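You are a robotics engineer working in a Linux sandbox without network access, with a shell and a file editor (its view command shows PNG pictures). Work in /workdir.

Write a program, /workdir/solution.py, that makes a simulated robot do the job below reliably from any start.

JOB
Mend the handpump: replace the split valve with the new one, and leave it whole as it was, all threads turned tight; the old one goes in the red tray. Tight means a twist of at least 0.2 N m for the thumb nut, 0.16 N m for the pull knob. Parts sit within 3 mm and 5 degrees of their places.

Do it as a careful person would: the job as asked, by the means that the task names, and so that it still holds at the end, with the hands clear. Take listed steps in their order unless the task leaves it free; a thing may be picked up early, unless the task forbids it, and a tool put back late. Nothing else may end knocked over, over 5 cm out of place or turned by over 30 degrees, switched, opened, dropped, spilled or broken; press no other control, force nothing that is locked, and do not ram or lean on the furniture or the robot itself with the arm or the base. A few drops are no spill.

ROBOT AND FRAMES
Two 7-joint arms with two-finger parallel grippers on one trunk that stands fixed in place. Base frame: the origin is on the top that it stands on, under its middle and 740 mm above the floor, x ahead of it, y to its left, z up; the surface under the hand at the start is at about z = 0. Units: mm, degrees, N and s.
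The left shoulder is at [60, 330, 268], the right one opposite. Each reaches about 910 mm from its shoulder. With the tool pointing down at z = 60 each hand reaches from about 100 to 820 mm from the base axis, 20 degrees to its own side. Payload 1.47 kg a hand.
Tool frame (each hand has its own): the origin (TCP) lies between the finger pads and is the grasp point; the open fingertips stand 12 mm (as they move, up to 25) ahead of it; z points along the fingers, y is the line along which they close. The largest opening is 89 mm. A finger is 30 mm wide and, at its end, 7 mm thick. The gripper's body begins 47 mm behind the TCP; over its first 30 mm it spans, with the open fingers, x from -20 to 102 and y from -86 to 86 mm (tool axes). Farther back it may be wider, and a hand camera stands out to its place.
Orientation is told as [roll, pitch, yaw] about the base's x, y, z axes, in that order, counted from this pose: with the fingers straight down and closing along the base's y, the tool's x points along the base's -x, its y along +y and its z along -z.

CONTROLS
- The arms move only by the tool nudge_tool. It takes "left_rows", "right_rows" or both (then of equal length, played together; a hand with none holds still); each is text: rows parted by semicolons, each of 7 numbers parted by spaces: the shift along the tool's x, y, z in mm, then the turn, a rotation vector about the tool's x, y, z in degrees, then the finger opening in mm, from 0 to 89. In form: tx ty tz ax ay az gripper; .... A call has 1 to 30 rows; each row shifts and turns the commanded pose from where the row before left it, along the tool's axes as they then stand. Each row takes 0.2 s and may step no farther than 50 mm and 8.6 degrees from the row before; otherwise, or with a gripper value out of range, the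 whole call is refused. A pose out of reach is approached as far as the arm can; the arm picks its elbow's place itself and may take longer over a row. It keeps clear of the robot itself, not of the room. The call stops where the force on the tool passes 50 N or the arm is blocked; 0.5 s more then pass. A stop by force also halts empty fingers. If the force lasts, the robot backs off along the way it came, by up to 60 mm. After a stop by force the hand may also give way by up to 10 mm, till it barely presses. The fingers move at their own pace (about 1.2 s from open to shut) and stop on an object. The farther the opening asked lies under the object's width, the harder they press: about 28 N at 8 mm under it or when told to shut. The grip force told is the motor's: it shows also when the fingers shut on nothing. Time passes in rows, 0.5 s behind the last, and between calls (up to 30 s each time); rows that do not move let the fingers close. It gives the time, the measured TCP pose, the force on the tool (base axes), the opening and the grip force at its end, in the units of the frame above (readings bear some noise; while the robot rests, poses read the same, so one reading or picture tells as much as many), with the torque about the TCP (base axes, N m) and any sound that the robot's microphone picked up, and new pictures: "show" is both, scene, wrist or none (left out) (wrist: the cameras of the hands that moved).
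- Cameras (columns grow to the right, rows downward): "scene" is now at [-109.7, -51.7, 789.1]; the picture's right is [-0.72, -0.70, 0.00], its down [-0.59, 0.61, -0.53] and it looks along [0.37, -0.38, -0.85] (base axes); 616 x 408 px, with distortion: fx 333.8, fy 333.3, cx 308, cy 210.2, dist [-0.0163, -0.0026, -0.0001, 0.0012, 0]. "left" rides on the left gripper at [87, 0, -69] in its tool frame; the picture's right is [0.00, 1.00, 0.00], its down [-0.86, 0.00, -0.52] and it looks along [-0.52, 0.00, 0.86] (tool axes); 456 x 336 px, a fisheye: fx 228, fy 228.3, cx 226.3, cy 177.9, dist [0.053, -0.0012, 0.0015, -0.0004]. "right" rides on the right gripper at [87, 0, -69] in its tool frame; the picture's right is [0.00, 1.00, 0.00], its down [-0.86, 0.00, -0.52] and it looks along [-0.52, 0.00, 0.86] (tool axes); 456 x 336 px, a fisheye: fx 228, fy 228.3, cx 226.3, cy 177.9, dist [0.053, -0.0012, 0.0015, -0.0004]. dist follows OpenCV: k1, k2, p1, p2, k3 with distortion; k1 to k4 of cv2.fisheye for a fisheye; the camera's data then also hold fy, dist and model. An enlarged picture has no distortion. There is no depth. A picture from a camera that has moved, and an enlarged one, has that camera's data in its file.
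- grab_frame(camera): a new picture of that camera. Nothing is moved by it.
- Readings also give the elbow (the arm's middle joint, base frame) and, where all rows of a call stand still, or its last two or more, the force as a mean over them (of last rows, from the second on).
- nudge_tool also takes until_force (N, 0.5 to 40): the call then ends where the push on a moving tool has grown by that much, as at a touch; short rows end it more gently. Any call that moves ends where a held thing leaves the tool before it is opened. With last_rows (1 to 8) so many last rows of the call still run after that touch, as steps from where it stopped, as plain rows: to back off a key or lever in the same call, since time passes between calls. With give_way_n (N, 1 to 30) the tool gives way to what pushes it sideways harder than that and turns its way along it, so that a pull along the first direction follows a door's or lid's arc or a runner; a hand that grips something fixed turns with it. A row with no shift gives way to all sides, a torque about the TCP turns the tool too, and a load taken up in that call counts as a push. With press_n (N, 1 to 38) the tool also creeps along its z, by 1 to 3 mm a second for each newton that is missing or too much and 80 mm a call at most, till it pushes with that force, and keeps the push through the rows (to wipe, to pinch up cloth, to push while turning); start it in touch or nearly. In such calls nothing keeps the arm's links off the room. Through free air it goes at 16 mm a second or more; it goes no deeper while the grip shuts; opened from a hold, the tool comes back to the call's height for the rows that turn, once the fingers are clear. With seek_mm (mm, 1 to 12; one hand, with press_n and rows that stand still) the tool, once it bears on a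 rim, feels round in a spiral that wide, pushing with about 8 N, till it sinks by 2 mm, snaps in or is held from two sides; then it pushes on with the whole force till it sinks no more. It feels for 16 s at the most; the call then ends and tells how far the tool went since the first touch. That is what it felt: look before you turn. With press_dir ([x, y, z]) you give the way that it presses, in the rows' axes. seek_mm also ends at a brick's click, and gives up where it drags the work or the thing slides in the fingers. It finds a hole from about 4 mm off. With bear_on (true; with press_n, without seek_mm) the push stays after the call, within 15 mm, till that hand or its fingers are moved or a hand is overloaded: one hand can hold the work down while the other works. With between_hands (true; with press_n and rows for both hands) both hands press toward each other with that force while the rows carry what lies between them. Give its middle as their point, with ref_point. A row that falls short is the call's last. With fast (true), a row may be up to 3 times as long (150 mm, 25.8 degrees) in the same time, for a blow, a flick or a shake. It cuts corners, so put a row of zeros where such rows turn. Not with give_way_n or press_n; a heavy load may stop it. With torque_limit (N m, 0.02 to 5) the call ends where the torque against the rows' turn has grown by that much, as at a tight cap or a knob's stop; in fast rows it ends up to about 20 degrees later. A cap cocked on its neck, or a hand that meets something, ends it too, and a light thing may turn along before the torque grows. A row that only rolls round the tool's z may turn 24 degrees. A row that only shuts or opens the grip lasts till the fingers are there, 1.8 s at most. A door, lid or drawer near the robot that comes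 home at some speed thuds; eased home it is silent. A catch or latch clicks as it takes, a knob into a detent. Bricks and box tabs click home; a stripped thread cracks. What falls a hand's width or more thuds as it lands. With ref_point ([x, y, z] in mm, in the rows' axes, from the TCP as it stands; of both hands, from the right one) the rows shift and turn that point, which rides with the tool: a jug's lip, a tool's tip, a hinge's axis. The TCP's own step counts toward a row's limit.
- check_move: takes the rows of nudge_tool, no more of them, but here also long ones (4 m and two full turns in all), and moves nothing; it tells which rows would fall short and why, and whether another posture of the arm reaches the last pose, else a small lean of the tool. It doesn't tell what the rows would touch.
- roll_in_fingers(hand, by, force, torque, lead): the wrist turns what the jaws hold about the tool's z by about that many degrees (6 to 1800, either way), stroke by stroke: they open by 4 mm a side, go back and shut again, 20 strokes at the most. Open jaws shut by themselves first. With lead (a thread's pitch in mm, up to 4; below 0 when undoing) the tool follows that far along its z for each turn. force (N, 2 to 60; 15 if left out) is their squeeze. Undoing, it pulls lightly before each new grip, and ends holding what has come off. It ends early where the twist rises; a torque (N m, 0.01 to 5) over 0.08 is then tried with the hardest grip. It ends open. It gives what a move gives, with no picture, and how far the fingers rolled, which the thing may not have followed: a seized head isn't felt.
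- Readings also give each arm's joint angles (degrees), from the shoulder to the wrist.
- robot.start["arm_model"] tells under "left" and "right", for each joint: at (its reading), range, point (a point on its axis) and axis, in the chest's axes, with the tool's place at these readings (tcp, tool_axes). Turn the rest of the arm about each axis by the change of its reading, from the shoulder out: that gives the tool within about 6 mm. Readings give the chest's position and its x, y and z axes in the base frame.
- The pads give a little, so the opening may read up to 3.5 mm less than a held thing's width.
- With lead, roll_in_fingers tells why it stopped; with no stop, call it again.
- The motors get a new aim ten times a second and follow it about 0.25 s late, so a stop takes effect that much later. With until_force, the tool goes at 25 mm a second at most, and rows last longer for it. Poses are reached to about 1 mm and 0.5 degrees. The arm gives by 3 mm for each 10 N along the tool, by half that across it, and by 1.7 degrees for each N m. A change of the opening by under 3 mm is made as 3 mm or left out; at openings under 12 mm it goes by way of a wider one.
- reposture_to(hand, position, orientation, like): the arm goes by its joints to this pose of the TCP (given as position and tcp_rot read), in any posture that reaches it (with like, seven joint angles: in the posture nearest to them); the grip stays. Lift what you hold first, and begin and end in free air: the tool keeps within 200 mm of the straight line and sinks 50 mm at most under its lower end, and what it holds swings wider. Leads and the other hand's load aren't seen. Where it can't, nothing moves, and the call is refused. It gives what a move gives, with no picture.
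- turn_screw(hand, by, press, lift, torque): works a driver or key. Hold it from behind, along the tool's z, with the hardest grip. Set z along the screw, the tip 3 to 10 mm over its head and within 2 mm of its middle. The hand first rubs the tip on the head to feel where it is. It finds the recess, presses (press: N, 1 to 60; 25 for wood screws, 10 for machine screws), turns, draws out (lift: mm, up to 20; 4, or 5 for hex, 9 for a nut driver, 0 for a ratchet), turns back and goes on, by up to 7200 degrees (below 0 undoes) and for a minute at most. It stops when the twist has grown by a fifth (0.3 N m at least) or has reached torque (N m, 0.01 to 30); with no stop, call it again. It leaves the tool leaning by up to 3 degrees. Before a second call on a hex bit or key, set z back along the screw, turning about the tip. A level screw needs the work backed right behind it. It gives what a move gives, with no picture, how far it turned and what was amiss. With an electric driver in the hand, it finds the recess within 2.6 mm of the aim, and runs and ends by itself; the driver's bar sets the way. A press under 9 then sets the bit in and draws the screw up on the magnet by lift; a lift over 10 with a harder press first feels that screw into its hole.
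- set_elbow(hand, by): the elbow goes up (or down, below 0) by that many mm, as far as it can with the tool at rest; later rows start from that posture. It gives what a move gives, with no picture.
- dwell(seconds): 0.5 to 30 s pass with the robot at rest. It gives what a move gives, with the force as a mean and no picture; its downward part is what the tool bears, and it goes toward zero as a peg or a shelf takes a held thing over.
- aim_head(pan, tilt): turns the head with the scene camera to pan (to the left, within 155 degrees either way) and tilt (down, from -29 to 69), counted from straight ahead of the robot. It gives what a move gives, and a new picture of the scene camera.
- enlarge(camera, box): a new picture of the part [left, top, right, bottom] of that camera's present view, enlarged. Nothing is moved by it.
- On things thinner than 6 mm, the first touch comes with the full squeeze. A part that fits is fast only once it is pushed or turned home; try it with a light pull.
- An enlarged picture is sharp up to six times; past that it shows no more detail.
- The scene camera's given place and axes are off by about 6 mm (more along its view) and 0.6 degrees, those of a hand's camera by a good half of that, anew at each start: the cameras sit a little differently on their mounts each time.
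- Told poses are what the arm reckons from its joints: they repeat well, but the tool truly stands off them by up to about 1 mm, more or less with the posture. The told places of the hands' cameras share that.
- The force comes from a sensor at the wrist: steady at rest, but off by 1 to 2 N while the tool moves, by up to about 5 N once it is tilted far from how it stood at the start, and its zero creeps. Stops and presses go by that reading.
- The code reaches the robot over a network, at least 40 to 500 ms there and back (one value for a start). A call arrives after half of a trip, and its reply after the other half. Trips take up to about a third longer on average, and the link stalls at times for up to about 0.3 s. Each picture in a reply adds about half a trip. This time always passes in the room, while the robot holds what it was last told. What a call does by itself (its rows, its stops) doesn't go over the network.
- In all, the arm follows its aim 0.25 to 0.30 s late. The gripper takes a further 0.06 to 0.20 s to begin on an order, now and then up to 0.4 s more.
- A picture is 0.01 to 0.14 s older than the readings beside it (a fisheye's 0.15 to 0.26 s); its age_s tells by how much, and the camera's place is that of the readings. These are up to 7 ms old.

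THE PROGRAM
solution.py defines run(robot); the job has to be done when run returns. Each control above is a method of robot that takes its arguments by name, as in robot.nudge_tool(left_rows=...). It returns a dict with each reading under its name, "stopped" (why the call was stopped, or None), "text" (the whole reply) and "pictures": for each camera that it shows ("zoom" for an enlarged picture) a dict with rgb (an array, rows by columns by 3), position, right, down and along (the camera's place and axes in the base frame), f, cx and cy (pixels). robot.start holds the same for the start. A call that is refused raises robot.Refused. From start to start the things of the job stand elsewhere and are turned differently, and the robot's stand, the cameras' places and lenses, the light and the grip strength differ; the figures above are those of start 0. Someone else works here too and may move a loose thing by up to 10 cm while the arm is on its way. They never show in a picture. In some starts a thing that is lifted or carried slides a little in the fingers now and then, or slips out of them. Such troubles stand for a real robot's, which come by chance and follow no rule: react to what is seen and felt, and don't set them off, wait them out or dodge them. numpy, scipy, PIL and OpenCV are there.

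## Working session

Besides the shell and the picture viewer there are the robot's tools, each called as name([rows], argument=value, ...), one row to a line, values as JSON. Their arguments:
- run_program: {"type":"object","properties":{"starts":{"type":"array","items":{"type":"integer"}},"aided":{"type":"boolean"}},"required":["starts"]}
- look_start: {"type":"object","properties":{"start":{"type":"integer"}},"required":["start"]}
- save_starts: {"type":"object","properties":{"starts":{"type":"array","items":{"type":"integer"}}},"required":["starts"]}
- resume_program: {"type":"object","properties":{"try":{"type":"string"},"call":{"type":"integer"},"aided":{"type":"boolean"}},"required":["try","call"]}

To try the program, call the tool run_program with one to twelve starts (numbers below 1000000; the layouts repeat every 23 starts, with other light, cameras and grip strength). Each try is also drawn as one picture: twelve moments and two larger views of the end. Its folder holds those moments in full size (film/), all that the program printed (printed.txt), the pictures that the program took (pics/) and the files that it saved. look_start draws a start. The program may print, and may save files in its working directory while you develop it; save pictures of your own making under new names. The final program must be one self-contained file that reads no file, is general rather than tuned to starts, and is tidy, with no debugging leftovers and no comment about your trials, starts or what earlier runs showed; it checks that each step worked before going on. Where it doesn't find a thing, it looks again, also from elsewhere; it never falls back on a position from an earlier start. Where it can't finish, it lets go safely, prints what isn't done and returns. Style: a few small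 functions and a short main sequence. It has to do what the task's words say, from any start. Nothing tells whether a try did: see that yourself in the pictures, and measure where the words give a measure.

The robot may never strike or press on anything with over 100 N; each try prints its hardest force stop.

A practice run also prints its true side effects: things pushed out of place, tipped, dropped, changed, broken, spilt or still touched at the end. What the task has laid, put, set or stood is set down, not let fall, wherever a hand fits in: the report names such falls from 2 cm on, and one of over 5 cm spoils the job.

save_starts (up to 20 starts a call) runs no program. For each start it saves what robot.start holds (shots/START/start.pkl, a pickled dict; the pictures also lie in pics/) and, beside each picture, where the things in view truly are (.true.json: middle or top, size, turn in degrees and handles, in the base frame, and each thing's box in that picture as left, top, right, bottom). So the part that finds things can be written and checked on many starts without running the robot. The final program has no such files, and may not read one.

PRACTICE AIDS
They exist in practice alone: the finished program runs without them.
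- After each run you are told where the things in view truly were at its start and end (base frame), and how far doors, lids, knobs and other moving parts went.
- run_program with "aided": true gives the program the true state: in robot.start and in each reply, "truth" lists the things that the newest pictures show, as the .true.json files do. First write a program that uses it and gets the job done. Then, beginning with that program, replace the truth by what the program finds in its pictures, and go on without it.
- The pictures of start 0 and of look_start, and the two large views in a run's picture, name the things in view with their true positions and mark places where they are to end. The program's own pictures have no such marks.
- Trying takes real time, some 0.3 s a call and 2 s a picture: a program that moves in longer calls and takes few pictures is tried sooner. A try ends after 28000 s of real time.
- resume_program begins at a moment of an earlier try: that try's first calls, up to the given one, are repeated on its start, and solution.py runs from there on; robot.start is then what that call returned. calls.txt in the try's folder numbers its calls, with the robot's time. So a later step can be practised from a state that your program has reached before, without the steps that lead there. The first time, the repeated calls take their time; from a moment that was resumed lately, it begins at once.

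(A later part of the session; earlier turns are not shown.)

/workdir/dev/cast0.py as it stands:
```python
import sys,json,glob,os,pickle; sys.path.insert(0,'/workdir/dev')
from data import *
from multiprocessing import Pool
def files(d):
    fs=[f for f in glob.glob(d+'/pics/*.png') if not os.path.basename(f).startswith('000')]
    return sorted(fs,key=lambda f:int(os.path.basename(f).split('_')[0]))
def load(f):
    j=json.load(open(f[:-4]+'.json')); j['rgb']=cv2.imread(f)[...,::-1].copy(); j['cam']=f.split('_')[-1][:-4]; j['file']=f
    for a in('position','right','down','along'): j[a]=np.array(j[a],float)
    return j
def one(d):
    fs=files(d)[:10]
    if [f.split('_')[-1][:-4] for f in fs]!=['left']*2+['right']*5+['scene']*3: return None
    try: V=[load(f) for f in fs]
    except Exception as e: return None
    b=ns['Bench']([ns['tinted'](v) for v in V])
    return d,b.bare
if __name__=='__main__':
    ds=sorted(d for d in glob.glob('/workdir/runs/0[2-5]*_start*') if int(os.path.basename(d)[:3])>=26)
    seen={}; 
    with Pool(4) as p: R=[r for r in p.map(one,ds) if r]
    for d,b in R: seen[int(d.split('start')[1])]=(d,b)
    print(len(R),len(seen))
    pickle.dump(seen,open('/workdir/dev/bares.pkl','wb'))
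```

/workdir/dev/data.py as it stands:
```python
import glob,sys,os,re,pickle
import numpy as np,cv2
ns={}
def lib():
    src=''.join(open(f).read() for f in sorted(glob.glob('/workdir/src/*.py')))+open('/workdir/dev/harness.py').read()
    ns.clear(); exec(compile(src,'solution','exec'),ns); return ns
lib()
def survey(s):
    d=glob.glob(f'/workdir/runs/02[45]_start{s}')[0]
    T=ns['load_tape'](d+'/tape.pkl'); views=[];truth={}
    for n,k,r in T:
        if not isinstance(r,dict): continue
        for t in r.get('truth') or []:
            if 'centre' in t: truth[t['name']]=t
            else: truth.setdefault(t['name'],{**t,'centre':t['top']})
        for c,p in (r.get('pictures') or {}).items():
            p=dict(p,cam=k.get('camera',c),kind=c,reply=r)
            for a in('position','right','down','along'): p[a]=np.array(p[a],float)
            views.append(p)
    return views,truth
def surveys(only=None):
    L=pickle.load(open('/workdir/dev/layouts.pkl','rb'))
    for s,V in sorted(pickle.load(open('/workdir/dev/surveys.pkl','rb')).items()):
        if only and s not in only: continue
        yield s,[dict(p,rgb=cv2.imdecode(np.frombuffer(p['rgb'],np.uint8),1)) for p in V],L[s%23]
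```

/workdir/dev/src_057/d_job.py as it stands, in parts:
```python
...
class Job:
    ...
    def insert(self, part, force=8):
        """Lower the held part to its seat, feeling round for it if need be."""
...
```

```bash
cd /workdir/dev; cat > cast1.py <<'E'
import sys; sys.path.insert(0,'/workdir/dev')
from cast0 import *
from scipy import ndimage
B=pickle.load(open('/workdir/dev/bares.pkl','rb'))
masks={}
for l in range(23):
    ms=[b for s,(d,b) in B.items() if s%23==l and s!=419]
    masks[l]=ndimage.binary_erosion(np.mean(ms,0)>0.6,iterations=4)
cells=ns['plane'](ns['XS'],ns['YS'],0)
def raw(v):
    r,g,b=np.moveaxis(np.log(v['rgb'].astype(np.float32)+4),-1,0)
    return np.dstack([r-g,b-g,(r+g+b)/3])
def one(s):
    d,_=B[s]; out=[]
    for f in files(d)[:10]:
        v=load(f); t=raw(v)
        c=ns['sample'](v,t,cells)[masks[s%23]]; c=c[np.isfinite(c[:,0])]
        used=(t-ns['tinted'](v)['tint'])[0,0]
        out.append((v['cam'],len(c),np.median(c,0) if len(c) else np.full(3,np.nan),used))
    return s,out
if __name__=='__main__':
    with Pool(2) as p: R=dict(p.map(one,sorted(B)))
    pickle.dump((R,masks),open('/workdir/dev/woods.pkl','wb'))
E
time python3 cast1.py
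cat > cast2.py <<'E'
import pickle,numpy as np
np.set_printoptions(precision=2,suppress=True,linewidth=200)
R,M=pickle.load(open('/workdir/dev/woods.pkl','rb'))
for cam in ('left','right','scene'):
    W=np.array([np.nanmedian([o[2] for o in out if o[0]==cam],0) for s,out in R.items()])
    print(cam,'pct',np.percentile(W,[0,2,10,50,90,98,100],axis=0).T)
    S=list(R)
    for k in (0,1):
        o=np.argsort(W[:,k]); print(k,[(S[i],W[i].round(2).tolist()) for i in list(o[:3])+list(o[-4:])])
bad=0
for s,out in R.items():
    for i,o in enumerate(out):
        if o[1]>300 and np.hypot(*(o[2]-o[3])[:2])>0.08: print(s,i,o); bad+=1
print(bad)
E
python3 cast2.py
```

```text
left pct [[ 0.2   0.28  0.29  0.35  0.4   0.42  0.44]
 [-0.51 -0.5  -0.45 -0.39 -0.33 -0.3  -0.23]
 [ 3.52  3.67  3.8   4.    4.15  4.28  4.38]]
0 [(81, [0.20000000298023224, -0.33000001311302185, 3.9000000953674316]), (405, [0.25999999046325684, -0.3199999928474426, 4.019999980926514]), (25, [0.2800000011920929, -0.33000001311302185, 3.930000066757202]), (236, [0.41999998688697815, -0.44999998807907104, 4.010000228881836]), (14, [0.4300000071525574, -0.4300000071525574, 3.990000009536743]), (64, [0.4399999976158142, -0.47999998927116394, 4.380000114440918]), (178, [0.4399999976158142, -0.47999998927116394, 3.930000066757202])]
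1 [(43, [0.4000000059604645, -0.5099999904632568, 3.7799999713897705]), (3, [0.4099999964237213, -0.5099999904632568, 3.7100000381469727]), (114, [0.4099999964237213, -0.5, 4.139999866485596]), (40, [0.28999999165534973, -0.3100000023841858, 4.03000020980835]), (13, [0.3199999928474426, -0.30000001192092896, 4.329999923706055]), (21, [0.28999999165534973, -0.2800000011920929, 4.119999885559082]), (123, [0.28999999165534973, -0.23000000417232513, 3.8499999046325684])]
right pct [[ 0.18  0.26  0.3   0.33  0.38  0.41  0.78]
 [-0.69 -0.47 -0.44 -0.37 -0.31 -0.27 -0.24]
 [ 3.53  3.82  3.88  4.02  4.17  4.24  4.46]]
0 [(33, [0.18000000715255737, -0.28999999165534973, 4.170000076293945]), (22, [0.2199999988079071, -0.30000001192092896, 3.9700000286102295]), (112, [0.23000000417232513, -0.23999999463558197, 4.0]), (72, [0.4099999964237213, -0.44999998807907104, 3.9700000286102295]), (84, [0.41999998688697815, -0.47999998927116394, 3.859999895095825]), (417, [0.44999998807907104, -0.49000000953674316, 3.880000114440918]), (419, [0.7799999713897705, -0.6899999976158142, 3.869999885559082])]
1 [(419, [0.7799999713897705, -0.6899999976158142, 3.869999885559082]), (417, [0.44999998807907104, -0.49000000953674316, 3.880000114440918]), (84, [0.41999998688697815, -0.47999998927116394, 3.859999895095825]), (68, [0.28999999165534973, -0.2800000011920929, 4.050000190734863]), (13, [0.2800000011920929, -0.27000001072883606, 4.21999979019165]), (82, [0.33000001311302185, -0.25, 4.079999923706055]), (112, [0.23000000417232513, -0.23999999463558197, 4.0])]
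scene pct [[ 0.18  0.21  0.26  0.34  0.39  0.42  0.56]
 [-0.57 -0.5  -0.46 -0.39 -0.25 -0.21 -0.16]
 [ 3.75  3.89  4.01  4.17  4.33  4.42  4.45]]
0 [(119, [0.18000000715255737, -0.1599999964237213, 4.28000020980835]), (405, [0.20999999344348907, -0.20999999344348907, 4.25]), (100, [0.20999999344348907, -0.25, 4.25]), (45, [0.41999998688697815, -0.49000000953674316, 3.75]), (64, [0.41999998688697815, -0.5, 4.420000076293945]), (406, [0.4399999976158142, -0.5, 3.990000009536743]), (17, [0.5600000023841858, -0.5699999928474426, 4.239999771118164])]
1 [(17, [0.5600000023841858, -0.5699999928474426, 4.239999771118164]), (406, [0.4399999976158142, -0.5, 3.990000009536743]), (64, [0.41999998688697815, -0.5, 4.420000076293945]), (405, [0.20999999344348907, -0.20999999344348907, 4.25]), (115, [0.2199999988079071, -0.20999999344348907, 4.099999904632568]), (401, [0.25, -0.1899999976158142, 4.320000171661377]), (119, [0.18000000715255737, -0.1599999964237213, 4.28000020980835])]
0 1 ('left', 18938, array([ 0.35, -0.49,  3.55], dtype=float32), array([ 0.24, -0.31,  3.58], dtype=float32))
0 6 ('right', 23415, array([ 0.3 , -0.4 ,  4.13], dtype=float32), array([ 0.36, -0.46,  4.1 ], dtype=float32))
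0 7 ('scene', 13186, array([ 0.35, -0.39,  4.26], dtype=float32), array([ 0.4 , -0.49,  4.07], dtype=float32))
0 8 ('scene', 20476, array([ 0.34, -0.38,  4.24], dtype=float32), array([ 0.41, -0.49,  4.07], dtype=float32))
0 9 ('scene', 23128, array([ 0.35, -0.39,  4.23], dtype=float32), array([ 0.41, -0.49,  4.06], dtype=float32))
1 6 ('right', 27745, array([ 0.28, -0.27,  4.07], dtype=float32), array([ 0.33, -0.34,  3.99], dtype=float32))
1 7 ('scene', 20813, array([ 0.28, -0.27,  4.22], dtype=float32), array([ 0.34, -0.34,  3.99], dtype=float32))
1 8 ('scene', 24509, array([ 0.24, -0.18,  4.21], dtype=float32), array([ 0.33, -0.35,  3.94], dtype=float32))
1 9 ('scene', 27979, array([ 0.27, -0.23,  4.11], dtype=float32), array([ 0.34, -0.36,  3.87], dtype=float32))
2 5 ('right', 23218, array([ 0.31, -0.3 ,  3.92], dtype=float32), array([ 0.35, -0.39,  3.95], dtype=float32))
2 6 ('right', 21698, array([ 0.13, -0.1 ,  4.04], dtype=float32), array([ 0.34, -0.37,  3.98], dtype=float32))
3 5 ('right', 23075, array([ 0.24, -0.29,  3.85], dtype=float32), array([ 0.39, -0.5 ,  3.87], dtype=float32))
3 6 ('right', 22872, array([ 0.17, -0.19,  4.3 ], dtype=float32), array([ 0.34, -0.39,  4.17], dtype=float32))
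5 6 ('right', 24868, array([ 0.24, -0.28,  4.  ], dtype=float32), array([ 0.33, -0.41,  3.96], dtype=float32))
5 7 ('scene', 16916, array([ 0.31, -0.31,  4.23], dtype=float32), array([ 0.37, -0.43,  4.03], dtype=float32))
5 8 ('scene', 21670, array([ 0.3 , -0.3 ,  4.15], dtype=float32), array([ 0.39, -0.46,  3.93], dtype=float32))
5 9 ('scene', 24511, array([ 0.32, -0.32,  4.13], dtype=float32), array([ 0.39, -0.45,  3.93], dtype=float32))
6 5 ('right', 23360, array([ 0.25, -0.18,  4.12], dtype=float32), array([ 0.36, -0.35,  4.14], dtype=float32))
6 6 ('right', 23360, array([ 0.15, -0.07,  4.33], dtype=float32), array([ 0.36, -0.36,  4.01], dtype=float32))
11 5 ('right', 23357, array([ 0.25, -0.26,  3.95], dtype=float32), array([ 0.34, -0.4 ,  3.95], dtype=float32))
11 6 ('right', 23198, array([ 0.19, -0.16,  4.19], dtype=float32), array([ 0.33, -0.38,  4.  ], dtype=float32))
13 4 ('right', 27096, array([ 0.26, -0.22,  4.22], dtype=float32), array([ 0.3 , -0.29,  4.22], dtype=float32))
13 5 ('right', 27096, array([ 0.15, -0.18,  3.88], dtype=float32), array([ 0.3 , -0.3 ,  3.93], dtype=float32))
14 1 ('left', 19212, array([ 0.43, -0.43,  4.01], dtype=float32), array([ 0.28, -0.24,  3.9 ], dtype=float32))
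15 5 ('right', 22528, array([ 0.31, -0.34,  4.07], dtype=float32), array([ 0.39, -0.46,  4.09], dtype=float32))
15 6 ('right', 22528, array([ 0.23, -0.21,  4.33], dtype=float32), array([ 0.31, -0.31,  4.28], dtype=float32))
17 5 ('right', 21983, array([ 0.33, -0.38,  4.14], dtype=float32), array([ 0.38, -0.46,  4.15], dtype=float32))
17 6 ('right', 21983, array([ 0.24, -0.23,  4.35], dtype=float32), array([ 0.32, -0.34,  4.34], dtype=float32))
18 4 ('right', 27393, array([ 0.32, -0.34,  3.79], dtype=float32), array([ 0.39, -0.44,  3.85], dtype=float32))
18 5 ('right', 27393, array([ 0.26, -0.29,  3.91], dtype=float32), array([ 0.39, -0.44,  3.97], dtype=float32))
18 6 ('right', 27393, array([ 0.33, -0.32,  4.06], dtype=float32), array([ 0.39, -0.44,  3.89], dtype=float32))
21 5 ('right', 23474, array([ 0.26, -0.21,  3.79], dtype=float32), array([ 0.31, -0.31,  3.83], dtype=float32))
21 6 ('right', 21652, array([ 0.08, -0.07,  3.9 ], dtype=float32), array([ 0.31, -0.31,  3.83], dtype=float32))
22 4 ('right', 24853, array([ 0.22, -0.29,  3.9 ], dtype=float32), array([ 0.32, -0.45,  3.89], dtype=float32))
22 5 ('right', 24853, array([ 0.11, -0.21,  4.07], dtype=float32), array([ 0.31, -0.41,  4.04], dtype=float32))
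22 6 ('right', 24853, array([ 0.21, -0.3 ,  4.17], dtype=float32), array([ 0.32, -0.44,  3.89], dtype=float32))
23 7 ('scene', 13130, array([ 0.22, -0.22,  4.53], dtype=float32), array([ 0.36, -0.41,  4.39], dtype=float32))
23 8 ('scene', 20452, array([ 0.22, -0.21,  4.24], dtype=float32), array([ 0.37, -0.44,  4.18], dtype=float32))
23 9 ('scene', 23073, array([ 0.23, -0.23,  4.35], dtype=float32), array([ 0.38, -0.44,  4.32], dtype=float32))
24 6 ('right', 27634, array([ 0.35, -0.4 ,  4.14], dtype=float32), array([ 0.39, -0.47,  4.1 ], dtype=float32))
24 8 ('scene', 23290, array([ 0.3 , -0.33,  4.39], dtype=float32), array([ 0.37, -0.46,  4.11], dtype=float32))
25 5 ('right', 23218, array([ 0.22, -0.22,  3.8 ], dtype=float32), array([ 0.28, -0.33,  3.86], dtype=float32))
25 6 ('right', 21661, array([ 0.09, -0.09,  4.04], dtype=float32), array([ 0.29, -0.34,  3.92], dtype=float32))
26 5 ('right', 23075, array([ 0.2 , -0.28,  3.81], dtype=float32), array([ 0.36, -0.49,  3.86], dtype=float32))
26 6 ('right', 22893, array([ 0.11, -0.17,  4.46], dtype=float32), array([ 0.25, -0.3 ,  4.17], dtype=float32))
27 6 ('right', 28053, array([ 0.26, -0.31,  4.14], dtype=float32), array([ 0.31, -0.41,  4.1 ], dtype=float32))
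27 8 ('scene', 25060, array([ 0.25, -0.22,  4.42], dtype=float32), array([ 0.38, -0.43,  4.07], dtype=float32))
27 9 ('scene', 28133, array([ 0.27, -0.25,  4.33], dtype=float32), array([ 0.38, -0.43,  4.07], dtype=float32))
28 6 ('right', 24828, array([ 0.23, -0.24,  4.03], dtype=float32), array([ 0.33, -0.39,  3.96], dtype=float32))
28 7 ('scene', 22072, array([ 0.27, -0.24,  4.28], dtype=float32), array([ 0.35, -0.36,  4.08], dtype=float32))
28 8 ('scene', 23041, array([ 0.27, -0.24,  4.24], dtype=float32), array([ 0.36, -0.39,  3.95], dtype=float32))
28 9 ('scene', 25230, array([ 0.27, -0.24,  4.23], dtype=float32), array([ 0.36, -0.38,  3.97], dtype=float32))
29 5 ('right', 23360, array([ 0.31, -0.3 ,  4.01], dtype=float32), array([ 0.36, -0.38,  4.01], dtype=float32))
29 6 ('right', 23360, array([ 0.26, -0.18,  4.18], dtype=float32), array([ 0.35, -0.36,  4.1 ], dtype=float32))
30 4 ('right', 25706, array([ 0.4 , -0.46,  3.76], dtype=float32), array([ 0.32, -0.32,  3.82], dtype=float32))
30 6 ('right', 24886, array([ 0.33, -0.35,  3.91], dtype=float32), array([ 0.41, -0.49,  3.81], dtype=float32))
30 7 ('scene', 18146, array([ 0.31, -0.29,  4.18], dtype=float32), array([ 0.42, -0.48,  3.92], dtype=float32))
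30 8 ('scene', 21861, array([ 0.31, -0.29,  4.16], dtype=float32), array([ 0.43, -0.49,  3.87], dtype=float32))
30 9 ('scene', 25274, array([ 0.32, -0.3 ,  4.12], dtype=float32), array([ 0.43, -0.49,  3.87], dtype=float32))
31 8 ('scene', 24626, array([ 0.27, -0.22,  4.29], dtype=float32), array([ 0.33, -0.34,  4.07], dtype=float32))
31 9 ('scene', 26681, array([ 0.28, -0.26,  4.18], dtype=float32), array([ 0.33, -0.34,  4.02], dtype=float32))
32 6 ('right', 23488, array([ 0.29, -0.27,  4.12], dtype=float32), array([ 0.39, -0.42,  4.02], dtype=float32))
32 7 ('scene', 16244, array([ 0.33, -0.26,  4.25], dtype=float32), array([ 0.4 , -0.39,  4.14], dtype=float32))
32 8 ('scene', 21078, array([ 0.31, -0.23,  4.31], dtype=float32), array([ 0.4 , -0.4 ,  4.13], dtype=float32))
32 9 ('scene', 23729, array([ 0.32, -0.25,  4.26], dtype=float32), array([ 0.4 , -0.39,  4.15], dtype=float32))
33 6 ('right', 26270, array([ 0.16, -0.24,  4.2 ], dtype=float32), array([ 0.22, -0.35,  4.1 ], dtype=float32))
33 7 ('scene', 15911, array([ 0.28, -0.3 ,  4.27], dtype=float32), array([ 0.36, -0.41,  4.1 ], dtype=float32))
33 8 ('scene', 23884, array([ 0.24, -0.22,  4.23], dtype=float32), array([ 0.37, -0.43,  3.99], dtype=float32))
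33 9 ('scene', 26122, array([ 0.26, -0.26,  4.15], dtype=float32), array([ 0.37, -0.43,  3.95], dtype=float32))
34 5 ('right', 23357, array([ 0.17, -0.21,  4.03], dtype=float32), array([ 0.35, -0.42,  4.06], dtype=float32))
34 6 ('right', 23150, array([ 0.07, -0.1 ,  4.46], dtype=float32), array([ 0.38, -0.46,  3.81], dtype=float32))
35 5 ('right', 23126, array([ 0.3 , -0.25,  3.92], dtype=float32), array([ 0.38, -0.39,  3.96], dtype=float32))
35 6 ('right', 21624, array([ 0.19, -0.11,  4.37], dtype=float32), array([ 0.37, -0.38,  4.27], dtype=float32))
36 4 ('right', 27096, array([ 0.31, -0.27,  4.08], dtype=float32), array([ 0.42, -0.45,  4.09], dtype=float32))
36 5 ('right', 27096, array([ 0.21, -0.18,  4.1 ], dtype=float32), array([ 0.42, -0.44,  4.14], dtype=float32))
36 6 ('right', 27096, array([ 0.37, -0.36,  4.3 ], dtype=float32), array([ 0.43, -0.46,  4.09], dtype=float32))
37 5 ('right', 27342, array([ 0.3 , -0.29,  3.81], dtype=float32), array([ 0.35, -0.36,  3.78], dtype=float32))
37 6 ('right', 27213, array([ 0.3 , -0.26,  4.1 ], dtype=float32), array([ 0.35, -0.37,  4.02], dtype=float32))
37 8 ('scene', 23397, array([ 0.27, -0.19,  4.27], dtype=float32), array([ 0.38, -0.39,  3.99], dtype=float32))
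37 9 ('scene', 26800, array([ 0.3 , -0.25,  4.16], dtype=float32), array([ 0.38, -0.37,  3.97], dtype=float32))
38 5 ('right', 22528, array([ 0.26, -0.29,  3.93], dtype=float32), array([ 0.33, -0.41,  3.95], dtype=float32))
38 6 ('right', 22527, array([ 0.18, -0.14,  4.2 ], dtype=float32), array([ 0.27, -0.27,  4.16], dtype=float32))
39 5 ('right', 28627, array([ 0.34, -0.4 ,  4.11], dtype=float32), array([ 0.38, -0.47,  4.  ], dtype=float32))
39 8 ('scene', 25500, array([ 0.37, -0.39,  4.24], dtype=float32), array([ 0.43, -0.52,  3.95], dtype=float32))
39 9 ('scene', 28627, array([ 0.39, -0.45,  4.22], dtype=float32), array([ 0.43, -0.53,  3.99], dtype=float32))
40 6 ('right', 21983, array([ 0.23, -0.16,  4.15], dtype=float32), array([ 0.3 , -0.27,  4.14], dtype=float32))
41 4 ('right', 27393, array([ 0.26, -0.27,  4.  ], dtype=float32), array([ 0.36, -0.42,  4.04], dtype=float32))
41 5 ('right', 27393, array([ 0.19, -0.24,  3.83], dtype=float32), array([ 0.36, -0.42,  3.89], dtype=float32))
41 6 ('right', 27393, array([ 0.31, -0.33,  4.07], dtype=float32), array([ 0.36, -0.43,  3.92], dtype=float32))
43 4 ('right', 25894, array([ 0.3 , -0.32,  3.94], dtype=float32), array([ 0.41, -0.49,  3.93], dtype=float32))
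43 5 ('right', 25894, array([ 0.23, -0.27,  4.01], dtype=float32), array([ 0.41, -0.48,  4.02], dtype=float32))
43 6 ('right', 25894, array([ 0.33, -0.35,  4.2 ], dtype=float32), array([ 0.41, -0.49,  3.95], dtype=float32))
44 5 ('right', 23474, array([ 0.23, -0.23,  3.84], dtype=float32), array([ 0.3 , -0.36,  3.89], dtype=float32))
44 6 ('right', 21532, array([ 0.08, -0.1 ,  4.06], dtype=float32), array([ 0.3 , -0.38,  3.92], dtype=float32))
45 4 ('right', 24853, array([ 0.36, -0.35,  4.02], dtype=float32), array([ 0.44, -0.49,  4.07], dtype=float32))
45 5 ('right', 24853, array([ 0.27, -0.31,  3.87], dtype=float32), array([ 0.44, -0.5 ,  3.85], dtype=float32))
45 6 ('right', 24853, array([ 0.36, -0.35,  4.31], dtype=float32), array([ 0.44, -0.49,  4.07], dtype=float32))
48 5 ('right', 23218, array([ 0.25, -0.21,  3.93], dtype=float32), array([ 0.3 , -0.31,  3.98], dtype=float32))
48 6 ('right', 21675, array([ 0.15, -0.1 ,  4.09], dtype=float32), array([ 0.31, -0.34,  3.93], dtype=float32))
49 5 ('right', 23075, array([ 0.2 , -0.2 ,  3.85], dtype=float32), array([ 0.33, -0.37,  3.87], dtype=float32))
49 6 ('right', 22834, array([ 0.08, -0.05,  4.34], dtype=float32), array([ 0.28, -0.27,  4.07], dtype=float32))
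52 5 ('right', 23360, array([ 0.24, -0.26,  4.19], dtype=float32), array([ 0.31, -0.37,  4.19], dtype=float32))
52 6 ('right', 23358, array([ 0.18, -0.15,  4.37], dtype=float32), array([ 0.3 , -0.35,  4.23], dtype=float32))
57 4 ('right', 23357, array([ 0.34, -0.4 ,  4.14], dtype=float32), array([ 0.39, -0.48,  4.18], dtype=float32))
57 5 ('right', 23357, array([ 0.26, -0.29,  4.07], dtype=float32), array([ 0.39, -0.47,  4.34], dtype=float32))
57 6 ('right', 23145, array([ 0.17, -0.16,  4.49], dtype=float32), array([ 0.39, -0.47,  4.41], dtype=float32))
< truncated lines 122-228 >
...oat32))
114 5 ('right', 24853, array([ 0.24, -0.28,  4.18], dtype=float32), array([ 0.36, -0.41,  4.19], dtype=float32))
114 6 ('right', 24853, array([ 0.3 , -0.3 ,  4.36], dtype=float32), array([ 0.37, -0.42,  4.17], dtype=float32))
115 6 ('right', 23615, array([ 0.26, -0.29,  3.93], dtype=float32), array([ 0.34, -0.42,  3.87], dtype=float32))
115 7 ('scene', 15553, array([ 0.22, -0.21,  4.24], dtype=float32), array([ 0.33, -0.39,  3.97], dtype=float32))
115 8 ('scene', 21011, array([ 0.21, -0.19,  4.1 ], dtype=float32), array([ 0.34, -0.42,  3.85], dtype=float32))
115 9 ('scene', 23488, array([ 0.22, -0.21,  4.07], dtype=float32), array([ 0.34, -0.41,  3.87], dtype=float32))
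116 1 ('left', 20385, array([ 0.33, -0.34,  3.86], dtype=float32), array([ 0.37, -0.42,  3.77], dtype=float32))
116 5 ('right', 28009, array([ 0.31, -0.31,  4.04], dtype=float32), array([ 0.35, -0.41,  4.02], dtype=float32))
116 6 ('right', 27633, array([ 0.27, -0.28,  4.1 ], dtype=float32), array([ 0.35, -0.41,  4.  ], dtype=float32))
116 8 ('scene', 23857, array([ 0.25, -0.24,  4.1 ], dtype=float32), array([ 0.35, -0.42,  3.86], dtype=float32))
116 9 ('scene', 27796, array([ 0.31, -0.34,  4.  ], dtype=float32), array([ 0.35, -0.42,  3.86], dtype=float32))
117 5 ('right', 23218, array([ 0.26, -0.25,  3.8 ], dtype=float32), array([ 0.33, -0.38,  3.85], dtype=float32))
117 6 ('right', 21629, array([ 0.12, -0.12,  4.05], dtype=float32), array([ 0.32, -0.37,  3.89], dtype=float32))
118 5 ('right', 23075, array([ 0.15, -0.18,  4.01], dtype=float32), array([ 0.3 , -0.37,  4.04], dtype=float32))
118 6 ('right', 22856, array([ 0.04, -0.05,  4.61], dtype=float32), array([ 0.27, -0.31,  4.25], dtype=float32))
119 5 ('right', 28260, array([ 0.32, -0.29,  3.81], dtype=float32), array([ 0.36, -0.37,  3.8 ], dtype=float32))
119 6 ('right', 28093, array([ 0.31, -0.26,  4.1 ], dtype=float32), array([ 0.35, -0.36,  4.02], dtype=float32))
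119 8 ('scene', 25676, array([ 0.15, -0.11,  4.3 ], dtype=float32), array([ 0.27, -0.31,  4.  ], dtype=float32))
119 9 ('scene', 28260, array([ 0.18, -0.16,  4.21], dtype=float32), array([ 0.27, -0.31,  3.97], dtype=float32))
120 6 ('right', 24931, array([ 0.3 , -0.26,  4.22], dtype=float32), array([ 0.35, -0.33,  4.19], dtype=float32))
121 5 ('right', 23360, array([ 0.33, -0.33,  3.88], dtype=float32), array([ 0.4 , -0.44,  3.86], dtype=float32))
121 6 ('right', 23358, array([ 0.28, -0.22,  4.11], dtype=float32), array([ 0.39, -0.42,  3.97], dtype=float32))
122 6 ('right', 24814, array([ 0.25, -0.27,  4.03], dtype=float32), array([ 0.35, -0.42,  3.94], dtype=float32))
122 7 ('scene', 17791, array([ 0.22, -0.24,  4.32], dtype=float32), array([ 0.31, -0.37,  4.1 ], dtype=float32))
122 8 ('scene', 21777, array([ 0.22, -0.22,  4.19], dtype=float32), array([ 0.32, -0.4 ,  3.96], dtype=float32))
122 9 ('scene', 25231, array([ 0.23, -0.24,  4.18], dtype=float32), array([ 0.32, -0.4 ,  3.96], dtype=float32))
123 5 ('right', 26699, array([ 0.31, -0.37,  3.94], dtype=float32), array([ 0.35, -0.45,  3.91], dtype=float32))
123 6 ('right', 26528, array([ 0.3 , -0.33,  4.16], dtype=float32), array([ 0.36, -0.45,  4.08], dtype=float32))
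123 8 ('scene', 23375, array([ 0.21, -0.2 ,  4.32], dtype=float32), array([ 0.32, -0.4 ,  4.1 ], dtype=float32))
123 9 ('scene', 26177, array([ 0.24, -0.24,  4.27], dtype=float32), array([ 0.31, -0.38,  4.1 ], dtype=float32))
124 4 ('right', 23953, array([ 0.39, -0.4 ,  3.93], dtype=float32), array([ 0.35, -0.33,  3.98], dtype=float32))
124 6 ('right', 23675, array([ 0.34, -0.33,  4.04], dtype=float32), array([ 0.41, -0.43,  4.  ], dtype=float32))
124 7 ('scene', 19479, array([ 0.34, -0.28,  4.31], dtype=float32), array([ 0.42, -0.43,  4.12], dtype=float32))
124 8 ('scene', 21857, array([ 0.34, -0.29,  4.26], dtype=float32), array([ 0.43, -0.45,  4.05], dtype=float32))
124 9 ('scene', 23947, array([ 0.35, -0.3 ,  4.23], dtype=float32), array([ 0.42, -0.44,  4.08], dtype=float32))
125 6 ('right', 26310, array([ 0.27, -0.32,  4.01], dtype=float32), array([ 0.34, -0.44,  3.93], dtype=float32))
125 7 ('scene', 18715, array([ 0.26, -0.3 ,  4.12], dtype=float32), array([ 0.33, -0.41,  3.98], dtype=float32))
125 8 ('scene', 24511, array([ 0.21, -0.22,  4.13], dtype=float32), array([ 0.34, -0.43,  3.87], dtype=float32))
125 9 ('scene', 26301, array([ 0.24, -0.25,  4.08], dtype=float32), array([ 0.34, -0.42,  3.91], dtype=float32))
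126 5 ('right', 23357, array([ 0.29, -0.3 ,  3.95], dtype=float32), array([ 0.41, -0.5 ,  3.97], dtype=float32))
126 6 ('right', 23200, array([ 0.2 , -0.21,  4.37], dtype=float32), array([ 0.4 , -0.45,  4.1 ], dtype=float32))
128 4 ('right', 27096, array([ 0.32, -0.31,  3.91], dtype=float32), array([ 0.4 , -0.44,  3.89], dtype=float32))
128 5 ('right', 27096, array([ 0.28, -0.3 ,  3.95], dtype=float32), array([ 0.39, -0.44,  3.95], dtype=float32))
132 6 ('right', 21983, array([ 0.21, -0.18,  4.39], dtype=float32), array([ 0.27, -0.25,  4.34], dtype=float32))
155 5 ('right', 21983, array([ 0.32, -0.35,  4.04], dtype=float32), array([ 0.4 , -0.48,  4.05], dtype=float32))
155 6 ('right', 21983, array([ 0.23, -0.22,  4.27], dtype=float32), array([ 0.33, -0.36,  4.18], dtype=float32))
178 5 ('right', 21983, array([ 0.37, -0.41,  3.93], dtype=float32), array([ 0.42, -0.49,  3.98], dtype=float32))
178 6 ('right', 21983, array([ 0.28, -0.24,  4.16], dtype=float32), array([ 0.38, -0.4 ,  4.12], dtype=float32))
201 5 ('right', 21983, array([ 0.29, -0.36,  3.98], dtype=float32), array([ 0.36, -0.45,  4.15], dtype=float32))
201 6 ('right', 21983, array([ 0.13, -0.15,  4.47], dtype=float32), array([ 0.38, -0.48,  4.14], dtype=float32))
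224 5 ('right', 21983, array([ 0.3 , -0.35,  4.07], dtype=float32), array([ 0.34, -0.43,  4.07], dtype=float32))
224 6 ('right', 21983, array([ 0.21, -0.19,  4.31], dtype=float32), array([ 0.3 , -0.35,  4.17], dtype=float32))
236 5 ('right', 23360, array([ 0.32, -0.3 ,  3.87], dtype=float32), array([ 0.38, -0.42,  3.85], dtype=float32))
236 6 ('right', 23360, array([ 0.26, -0.19,  3.99], dtype=float32), array([ 0.38, -0.41,  3.88], dtype=float32))
245 5 ('right', 22528, array([ 0.29, -0.24,  4.  ], dtype=float32), array([ 0.41, -0.42,  4.02], dtype=float32))
245 6 ('right', 22528, array([ 0.2 , -0.13,  4.24], dtype=float32), array([ 0.32, -0.26,  4.08], dtype=float32))
247 5 ('right', 21983, array([ 0.29, -0.36,  3.95], dtype=float32), array([ 0.35, -0.46,  3.97], dtype=float32))
247 6 ('right', 21983, array([ 0.17, -0.18,  4.28], dtype=float32), array([ 0.27, -0.29,  4.3 ], dtype=float32))
270 6 ('right', 21983, array([ 0.23, -0.2 ,  4.23], dtype=float32), array([ 0.32, -0.35,  4.11], dtype=float32))
293 6 ('right', 21983, array([ 0.2 , -0.18,  4.17], dtype=float32), array([ 0.27, -0.29,  4.15], dtype=float32))
316 6 ('right', 21983, array([ 0.2 , -0.18,  4.18], dtype=float32), array([ 0.27, -0.32,  4.1 ], dtype=float32))
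400 6 ('right', 23416, array([ 0.27, -0.29,  3.89], dtype=float32), array([ 0.38, -0.46,  3.76], dtype=float32))
400 7 ('scene', 16988, array([ 0.23, -0.21,  4.35], dtype=float32), array([ 0.37, -0.43,  3.98], dtype=float32))
400 8 ('scene', 21212, array([ 0.22, -0.21,  4.26], dtype=float32), array([ 0.37, -0.44,  3.88], dtype=float32))
400 9 ('scene', 23816, array([ 0.24, -0.23,  4.23], dtype=float32), array([ 0.38, -0.46,  3.91], dtype=float32))
401 6 ('right', 26261, array([ 0.31, -0.27,  4.24], dtype=float32), array([ 0.35, -0.36,  4.22], dtype=float32))
401 7 ('scene', 16948, array([ 0.26, -0.22,  4.37], dtype=float32), array([ 0.33, -0.33,  4.17], dtype=float32))
401 8 ('scene', 24137, array([ 0.22, -0.15,  4.32], dtype=float32), array([ 0.34, -0.36,  3.97], dtype=float32))
401 9 ('scene', 26197, array([ 0.25, -0.19,  4.12], dtype=float32), array([ 0.34, -0.35,  3.89], dtype=float32))
402 5 ('right', 23357, array([ 0.31, -0.31,  3.91], dtype=float32), array([ 0.4 , -0.46,  3.93], dtype=float32))
402 6 ('right', 23119, array([ 0.23, -0.19,  4.44], dtype=float32), array([ 0.39, -0.44,  4.13], dtype=float32))
403 5 ('right', 23126, array([ 0.28, -0.28,  4.02], dtype=float32), array([ 0.35, -0.4 ,  4.05], dtype=float32))
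403 6 ('right', 21635, array([ 0.15, -0.16,  4.24], dtype=float32), array([ 0.31, -0.32,  4.14], dtype=float32))
404 4 ('right', 27096, array([ 0.27, -0.28,  3.98], dtype=float32), array([ 0.34, -0.4 ,  3.97], dtype=float32))
404 5 ('right', 27096, array([ 0.22, -0.27,  4.09], dtype=float32), array([ 0.33, -0.39,  4.09], dtype=float32))
405 2 ('right', 26878, array([ 0.27, -0.3 ,  4.2 ], dtype=float32), array([ 0.31, -0.37,  4.11], dtype=float32))
405 6 ('right', 27215, array([ 0.24, -0.25,  4.13], dtype=float32), array([ 0.32, -0.38,  4.03], dtype=float32))
405 7 ('scene', 21182, array([ 0.25, -0.28,  4.25], dtype=float32), array([ 0.32, -0.36,  4.07], dtype=float32))
405 8 ('scene', 24816, array([ 0.19, -0.18,  4.31], dtype=float32), array([ 0.33, -0.39,  4.  ], dtype=float32))
405 9 ('scene', 27334, array([ 0.21, -0.21,  4.24], dtype=float32), array([ 0.33, -0.38,  3.99], dtype=float32))
406 4 ('right', 22528, array([ 0.41, -0.45,  3.81], dtype=float32), array([ 0.44, -0.53,  3.83], dtype=float32))
406 5 ('right', 22528, array([ 0.35, -0.37,  3.93], dtype=float32), array([ 0.45, -0.52,  4.11], dtype=float32))
406 6 ('right', 22528, array([ 0.27, -0.24,  4.23], dtype=float32), array([ 0.4 , -0.42,  4.01], dtype=float32))
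407 4 ('right', 28452, array([ 0.35, -0.38,  3.8 ], dtype=float32), array([ 0.39, -0.45,  3.71], dtype=float32))
407 5 ('right', 28627, array([ 0.32, -0.31,  3.82], dtype=float32), array([ 0.39, -0.44,  3.76], dtype=float32))
407 6 ('right', 28172, array([ 0.31, -0.3 ,  4.04], dtype=float32), array([ 0.38, -0.43,  3.95], dtype=float32))
407 8 ('scene', 25131, array([ 0.3 , -0.25,  4.33], dtype=float32), array([ 0.4 , -0.43,  4.07], dtype=float32))
407 9 ('scene', 28487, array([ 0.34, -0.32,  4.17], dtype=float32), array([ 0.41, -0.43,  4.02], dtype=float32))
408 5 ('right', 21983, array([ 0.34, -0.39,  4.09], dtype=float32), array([ 0.39, -0.47,  4.06], dtype=float32))
409 4 ('right', 27393, array([ 0.28, -0.26,  4.18], dtype=float32), array([ 0.36, -0.39,  4.18], dtype=float32))
409 5 ('right', 27393, array([ 0.18, -0.22,  4.06], dtype=float32), array([ 0.36, -0.4 ,  4.06], dtype=float32))
410 5 ('right', 22127, array([ 0.21, -0.28,  3.82], dtype=float32), array([ 0.32, -0.45,  3.84], dtype=float32))
410 6 ('right', 22127, array([ 0.17, -0.19,  4.13], dtype=float32), array([ 0.25, -0.31,  4.04], dtype=float32))
411 4 ('right', 25894, array([ 0.25, -0.28,  3.8 ], dtype=float32), array([ 0.36, -0.45,  3.81], dtype=float32))
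411 5 ('right', 25894, array([ 0.18, -0.24,  3.9 ], dtype=float32), array([ 0.34, -0.42,  3.92], dtype=float32))
411 6 ('right', 25894, array([ 0.3 , -0.35,  4.09], dtype=float32), array([ 0.35, -0.45,  3.9 ], dtype=float32))
412 5 ('right', 23474, array([ 0.26, -0.24,  3.71], dtype=float32), array([ 0.36, -0.39,  3.78], dtype=float32))
412 6 ('right', 21690, array([ 0.13, -0.12,  4.14], dtype=float32), array([ 0.35, -0.4 ,  3.88], dtype=float32))
413 4 ('right', 24853, array([ 0.29, -0.3 ,  4.05], dtype=float32), array([ 0.36, -0.41,  4.04], dtype=float32))
413 5 ('right', 24853, array([ 0.22, -0.25,  4.05], dtype=float32), array([ 0.35, -0.4 ,  4.03], dtype=float32))
413 6 ('right', 24853, array([ 0.31, -0.33,  4.26], dtype=float32), array([ 0.35, -0.41,  4.1 ], dtype=float32))
414 6 ('right', 23464, array([ 0.32, -0.35,  4.1 ], dtype=float32), array([ 0.38, -0.45,  4.04], dtype=float32))
414 7 ('scene', 17305, array([ 0.3 , -0.29,  4.41], dtype=float32), array([ 0.4 , -0.47,  4.23], dtype=float32))
414 8 ('scene', 21376, array([ 0.3 , -0.29,  4.27], dtype=float32), array([ 0.41, -0.48,  4.08], dtype=float32))
414 9 ('scene', 23615, array([ 0.31, -0.31,  4.26], dtype=float32), array([ 0.41, -0.48,  4.11], dtype=float32))
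415 5 ('right', 28009, array([ 0.33, -0.35,  3.96], dtype=float32), array([ 0.37, -0.43,  3.92], dtype=float32))
415 6 ('right', 27756, array([ 0.32, -0.34,  4.05], dtype=float32), array([ 0.37, -0.43,  3.99], dtype=float32))
415 8 ('scene', 23040, array([ 0.34, -0.37,  4.06], dtype=float32), array([ 0.4 , -0.48,  3.88], dtype=float32))
416 5 ('right', 23218, array([ 0.35, -0.34,  3.69], dtype=float32), array([ 0.39, -0.43,  3.75], dtype=float32))
416 6 ('right', 21647, array([ 0.19, -0.19,  3.86], dtype=float32), array([ 0.38, -0.41,  3.8 ], dtype=float32))
417 5 ('right', 23075, array([ 0.32, -0.3 ,  3.82], dtype=float32), array([ 0.47, -0.51,  3.83], dtype=float32))
417 6 ('right', 22845, array([ 0.26, -0.2 ,  4.36], dtype=float32), array([ 0.32, -0.27,  4.12], dtype=float32))
419 2 ('right', 24154, array([ 0.78, -0.68,  4.15], dtype=float32), array([ 0.5 , -0.37,  4.87], dtype=float32))
419 3 ('right', 24214, array([ 0.81, -0.76,  3.82], dtype=float32), array([ 0.49, -0.33,  4.57], dtype=float32))
419 4 ('right', 25426, array([ 0.8 , -0.75,  3.78], dtype=float32), array([ 0.49, -0.33,  4.36], dtype=float32))
419 5 ('right', 25426, array([ 0.78, -0.69,  3.87], dtype=float32), array([ 0.52, -0.36,  4.27], dtype=float32))
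419 6 ('right', 24943, array([ 0.76, -0.66,  3.96], dtype=float32), array([ 0.47, -0.31,  4.61], dtype=float32))
419 7 ('scene', 18855, array([ 0.27, -0.3 ,  4.43], dtype=float32), array([ 0.33, -0.41,  4.21], dtype=float32))
419 8 ('scene', 22238, array([ 0.27, -0.3 ,  4.34], dtype=float32), array([ 0.35, -0.43,  4.12], dtype=float32))
419 9 ('scene', 24852, array([ 0.28, -0.3 ,  4.34], dtype=float32), array([ 0.35, -0.42,  4.12], dtype=float32))
420 5 ('right', 23360, array([ 0.29, -0.33,  4.14], dtype=float32), array([ 0.35, -0.44,  4.14], dtype=float32))
420 6 ('right', 23358, array([ 0.22, -0.19,  4.22], dtype=float32), array([ 0.33, -0.4 ,  4.13], dtype=float32))
421 5 ('right', 25706, array([ 0.32, -0.31,  3.86], dtype=float32), array([ 0.36, -0.39,  3.85], dtype=float32))
421 6 ('right', 24703, array([ 0.29, -0.27,  4.09], dtype=float32), array([ 0.36, -0.38,  4.07], dtype=float32))
421 7 ('scene', 16716, array([ 0.27, -0.23,  4.39], dtype=float32), array([ 0.34, -0.35,  4.12], dtype=float32))
421 8 ('scene', 21520, array([ 0.26, -0.22,  4.33], dtype=float32), array([ 0.36, -0.39,  4.06], dtype=float32))
421 9 ('scene', 25032, array([ 0.27, -0.23,  4.31], dtype=float32), array([ 0.35, -0.37,  4.06], dtype=float32))
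422 1 ('left', 19116, array([ 0.28, -0.34,  4.17], dtype=float32), array([ 0.31, -0.41,  4.1 ], dtype=float32))
422 6 ('right', 26577, array([ 0.29, -0.32,  4.07], dtype=float32), array([ 0.34, -0.4 ,  3.99], dtype=float32))
422 8 ('scene', 23807, array([ 0.2 , -0.19,  4.33], dtype=float32), array([ 0.3 , -0.37,  4.14], dtype=float32))
422 9 ('scene', 26402, array([ 0.24, -0.25,  4.28], dtype=float32), array([ 0.3 , -0.36,  4.17], dtype=float32))
431 6 ('right', 21983, array([ 0.22, -0.21,  4.21], dtype=float32), array([ 0.28, -0.31,  4.11], dtype=float32))
345
real	0m17.299s
user	0m24.527s
sys	0m3.785s
```

```bash
cd /workdir/dev; cat > cast3.py <<'E'
import sys; sys.path.insert(0,'/workdir/dev')
from cast0 import *
B=pickle.load(open('/workdir/dev/bares.pkl','rb'))
rows=[]
for s in (419,33,17,119):
    fs=files(B[s][0])
    rows.append(np.hstack([cv2.resize(cv2.imread(fs[i]),(380,280)) for i in (1,2,4,9)]))
cv2.imwrite('/workdir/view/c.png',np.vstack(rows))
E
python3 cast3.py
```

```text
(no output)
```

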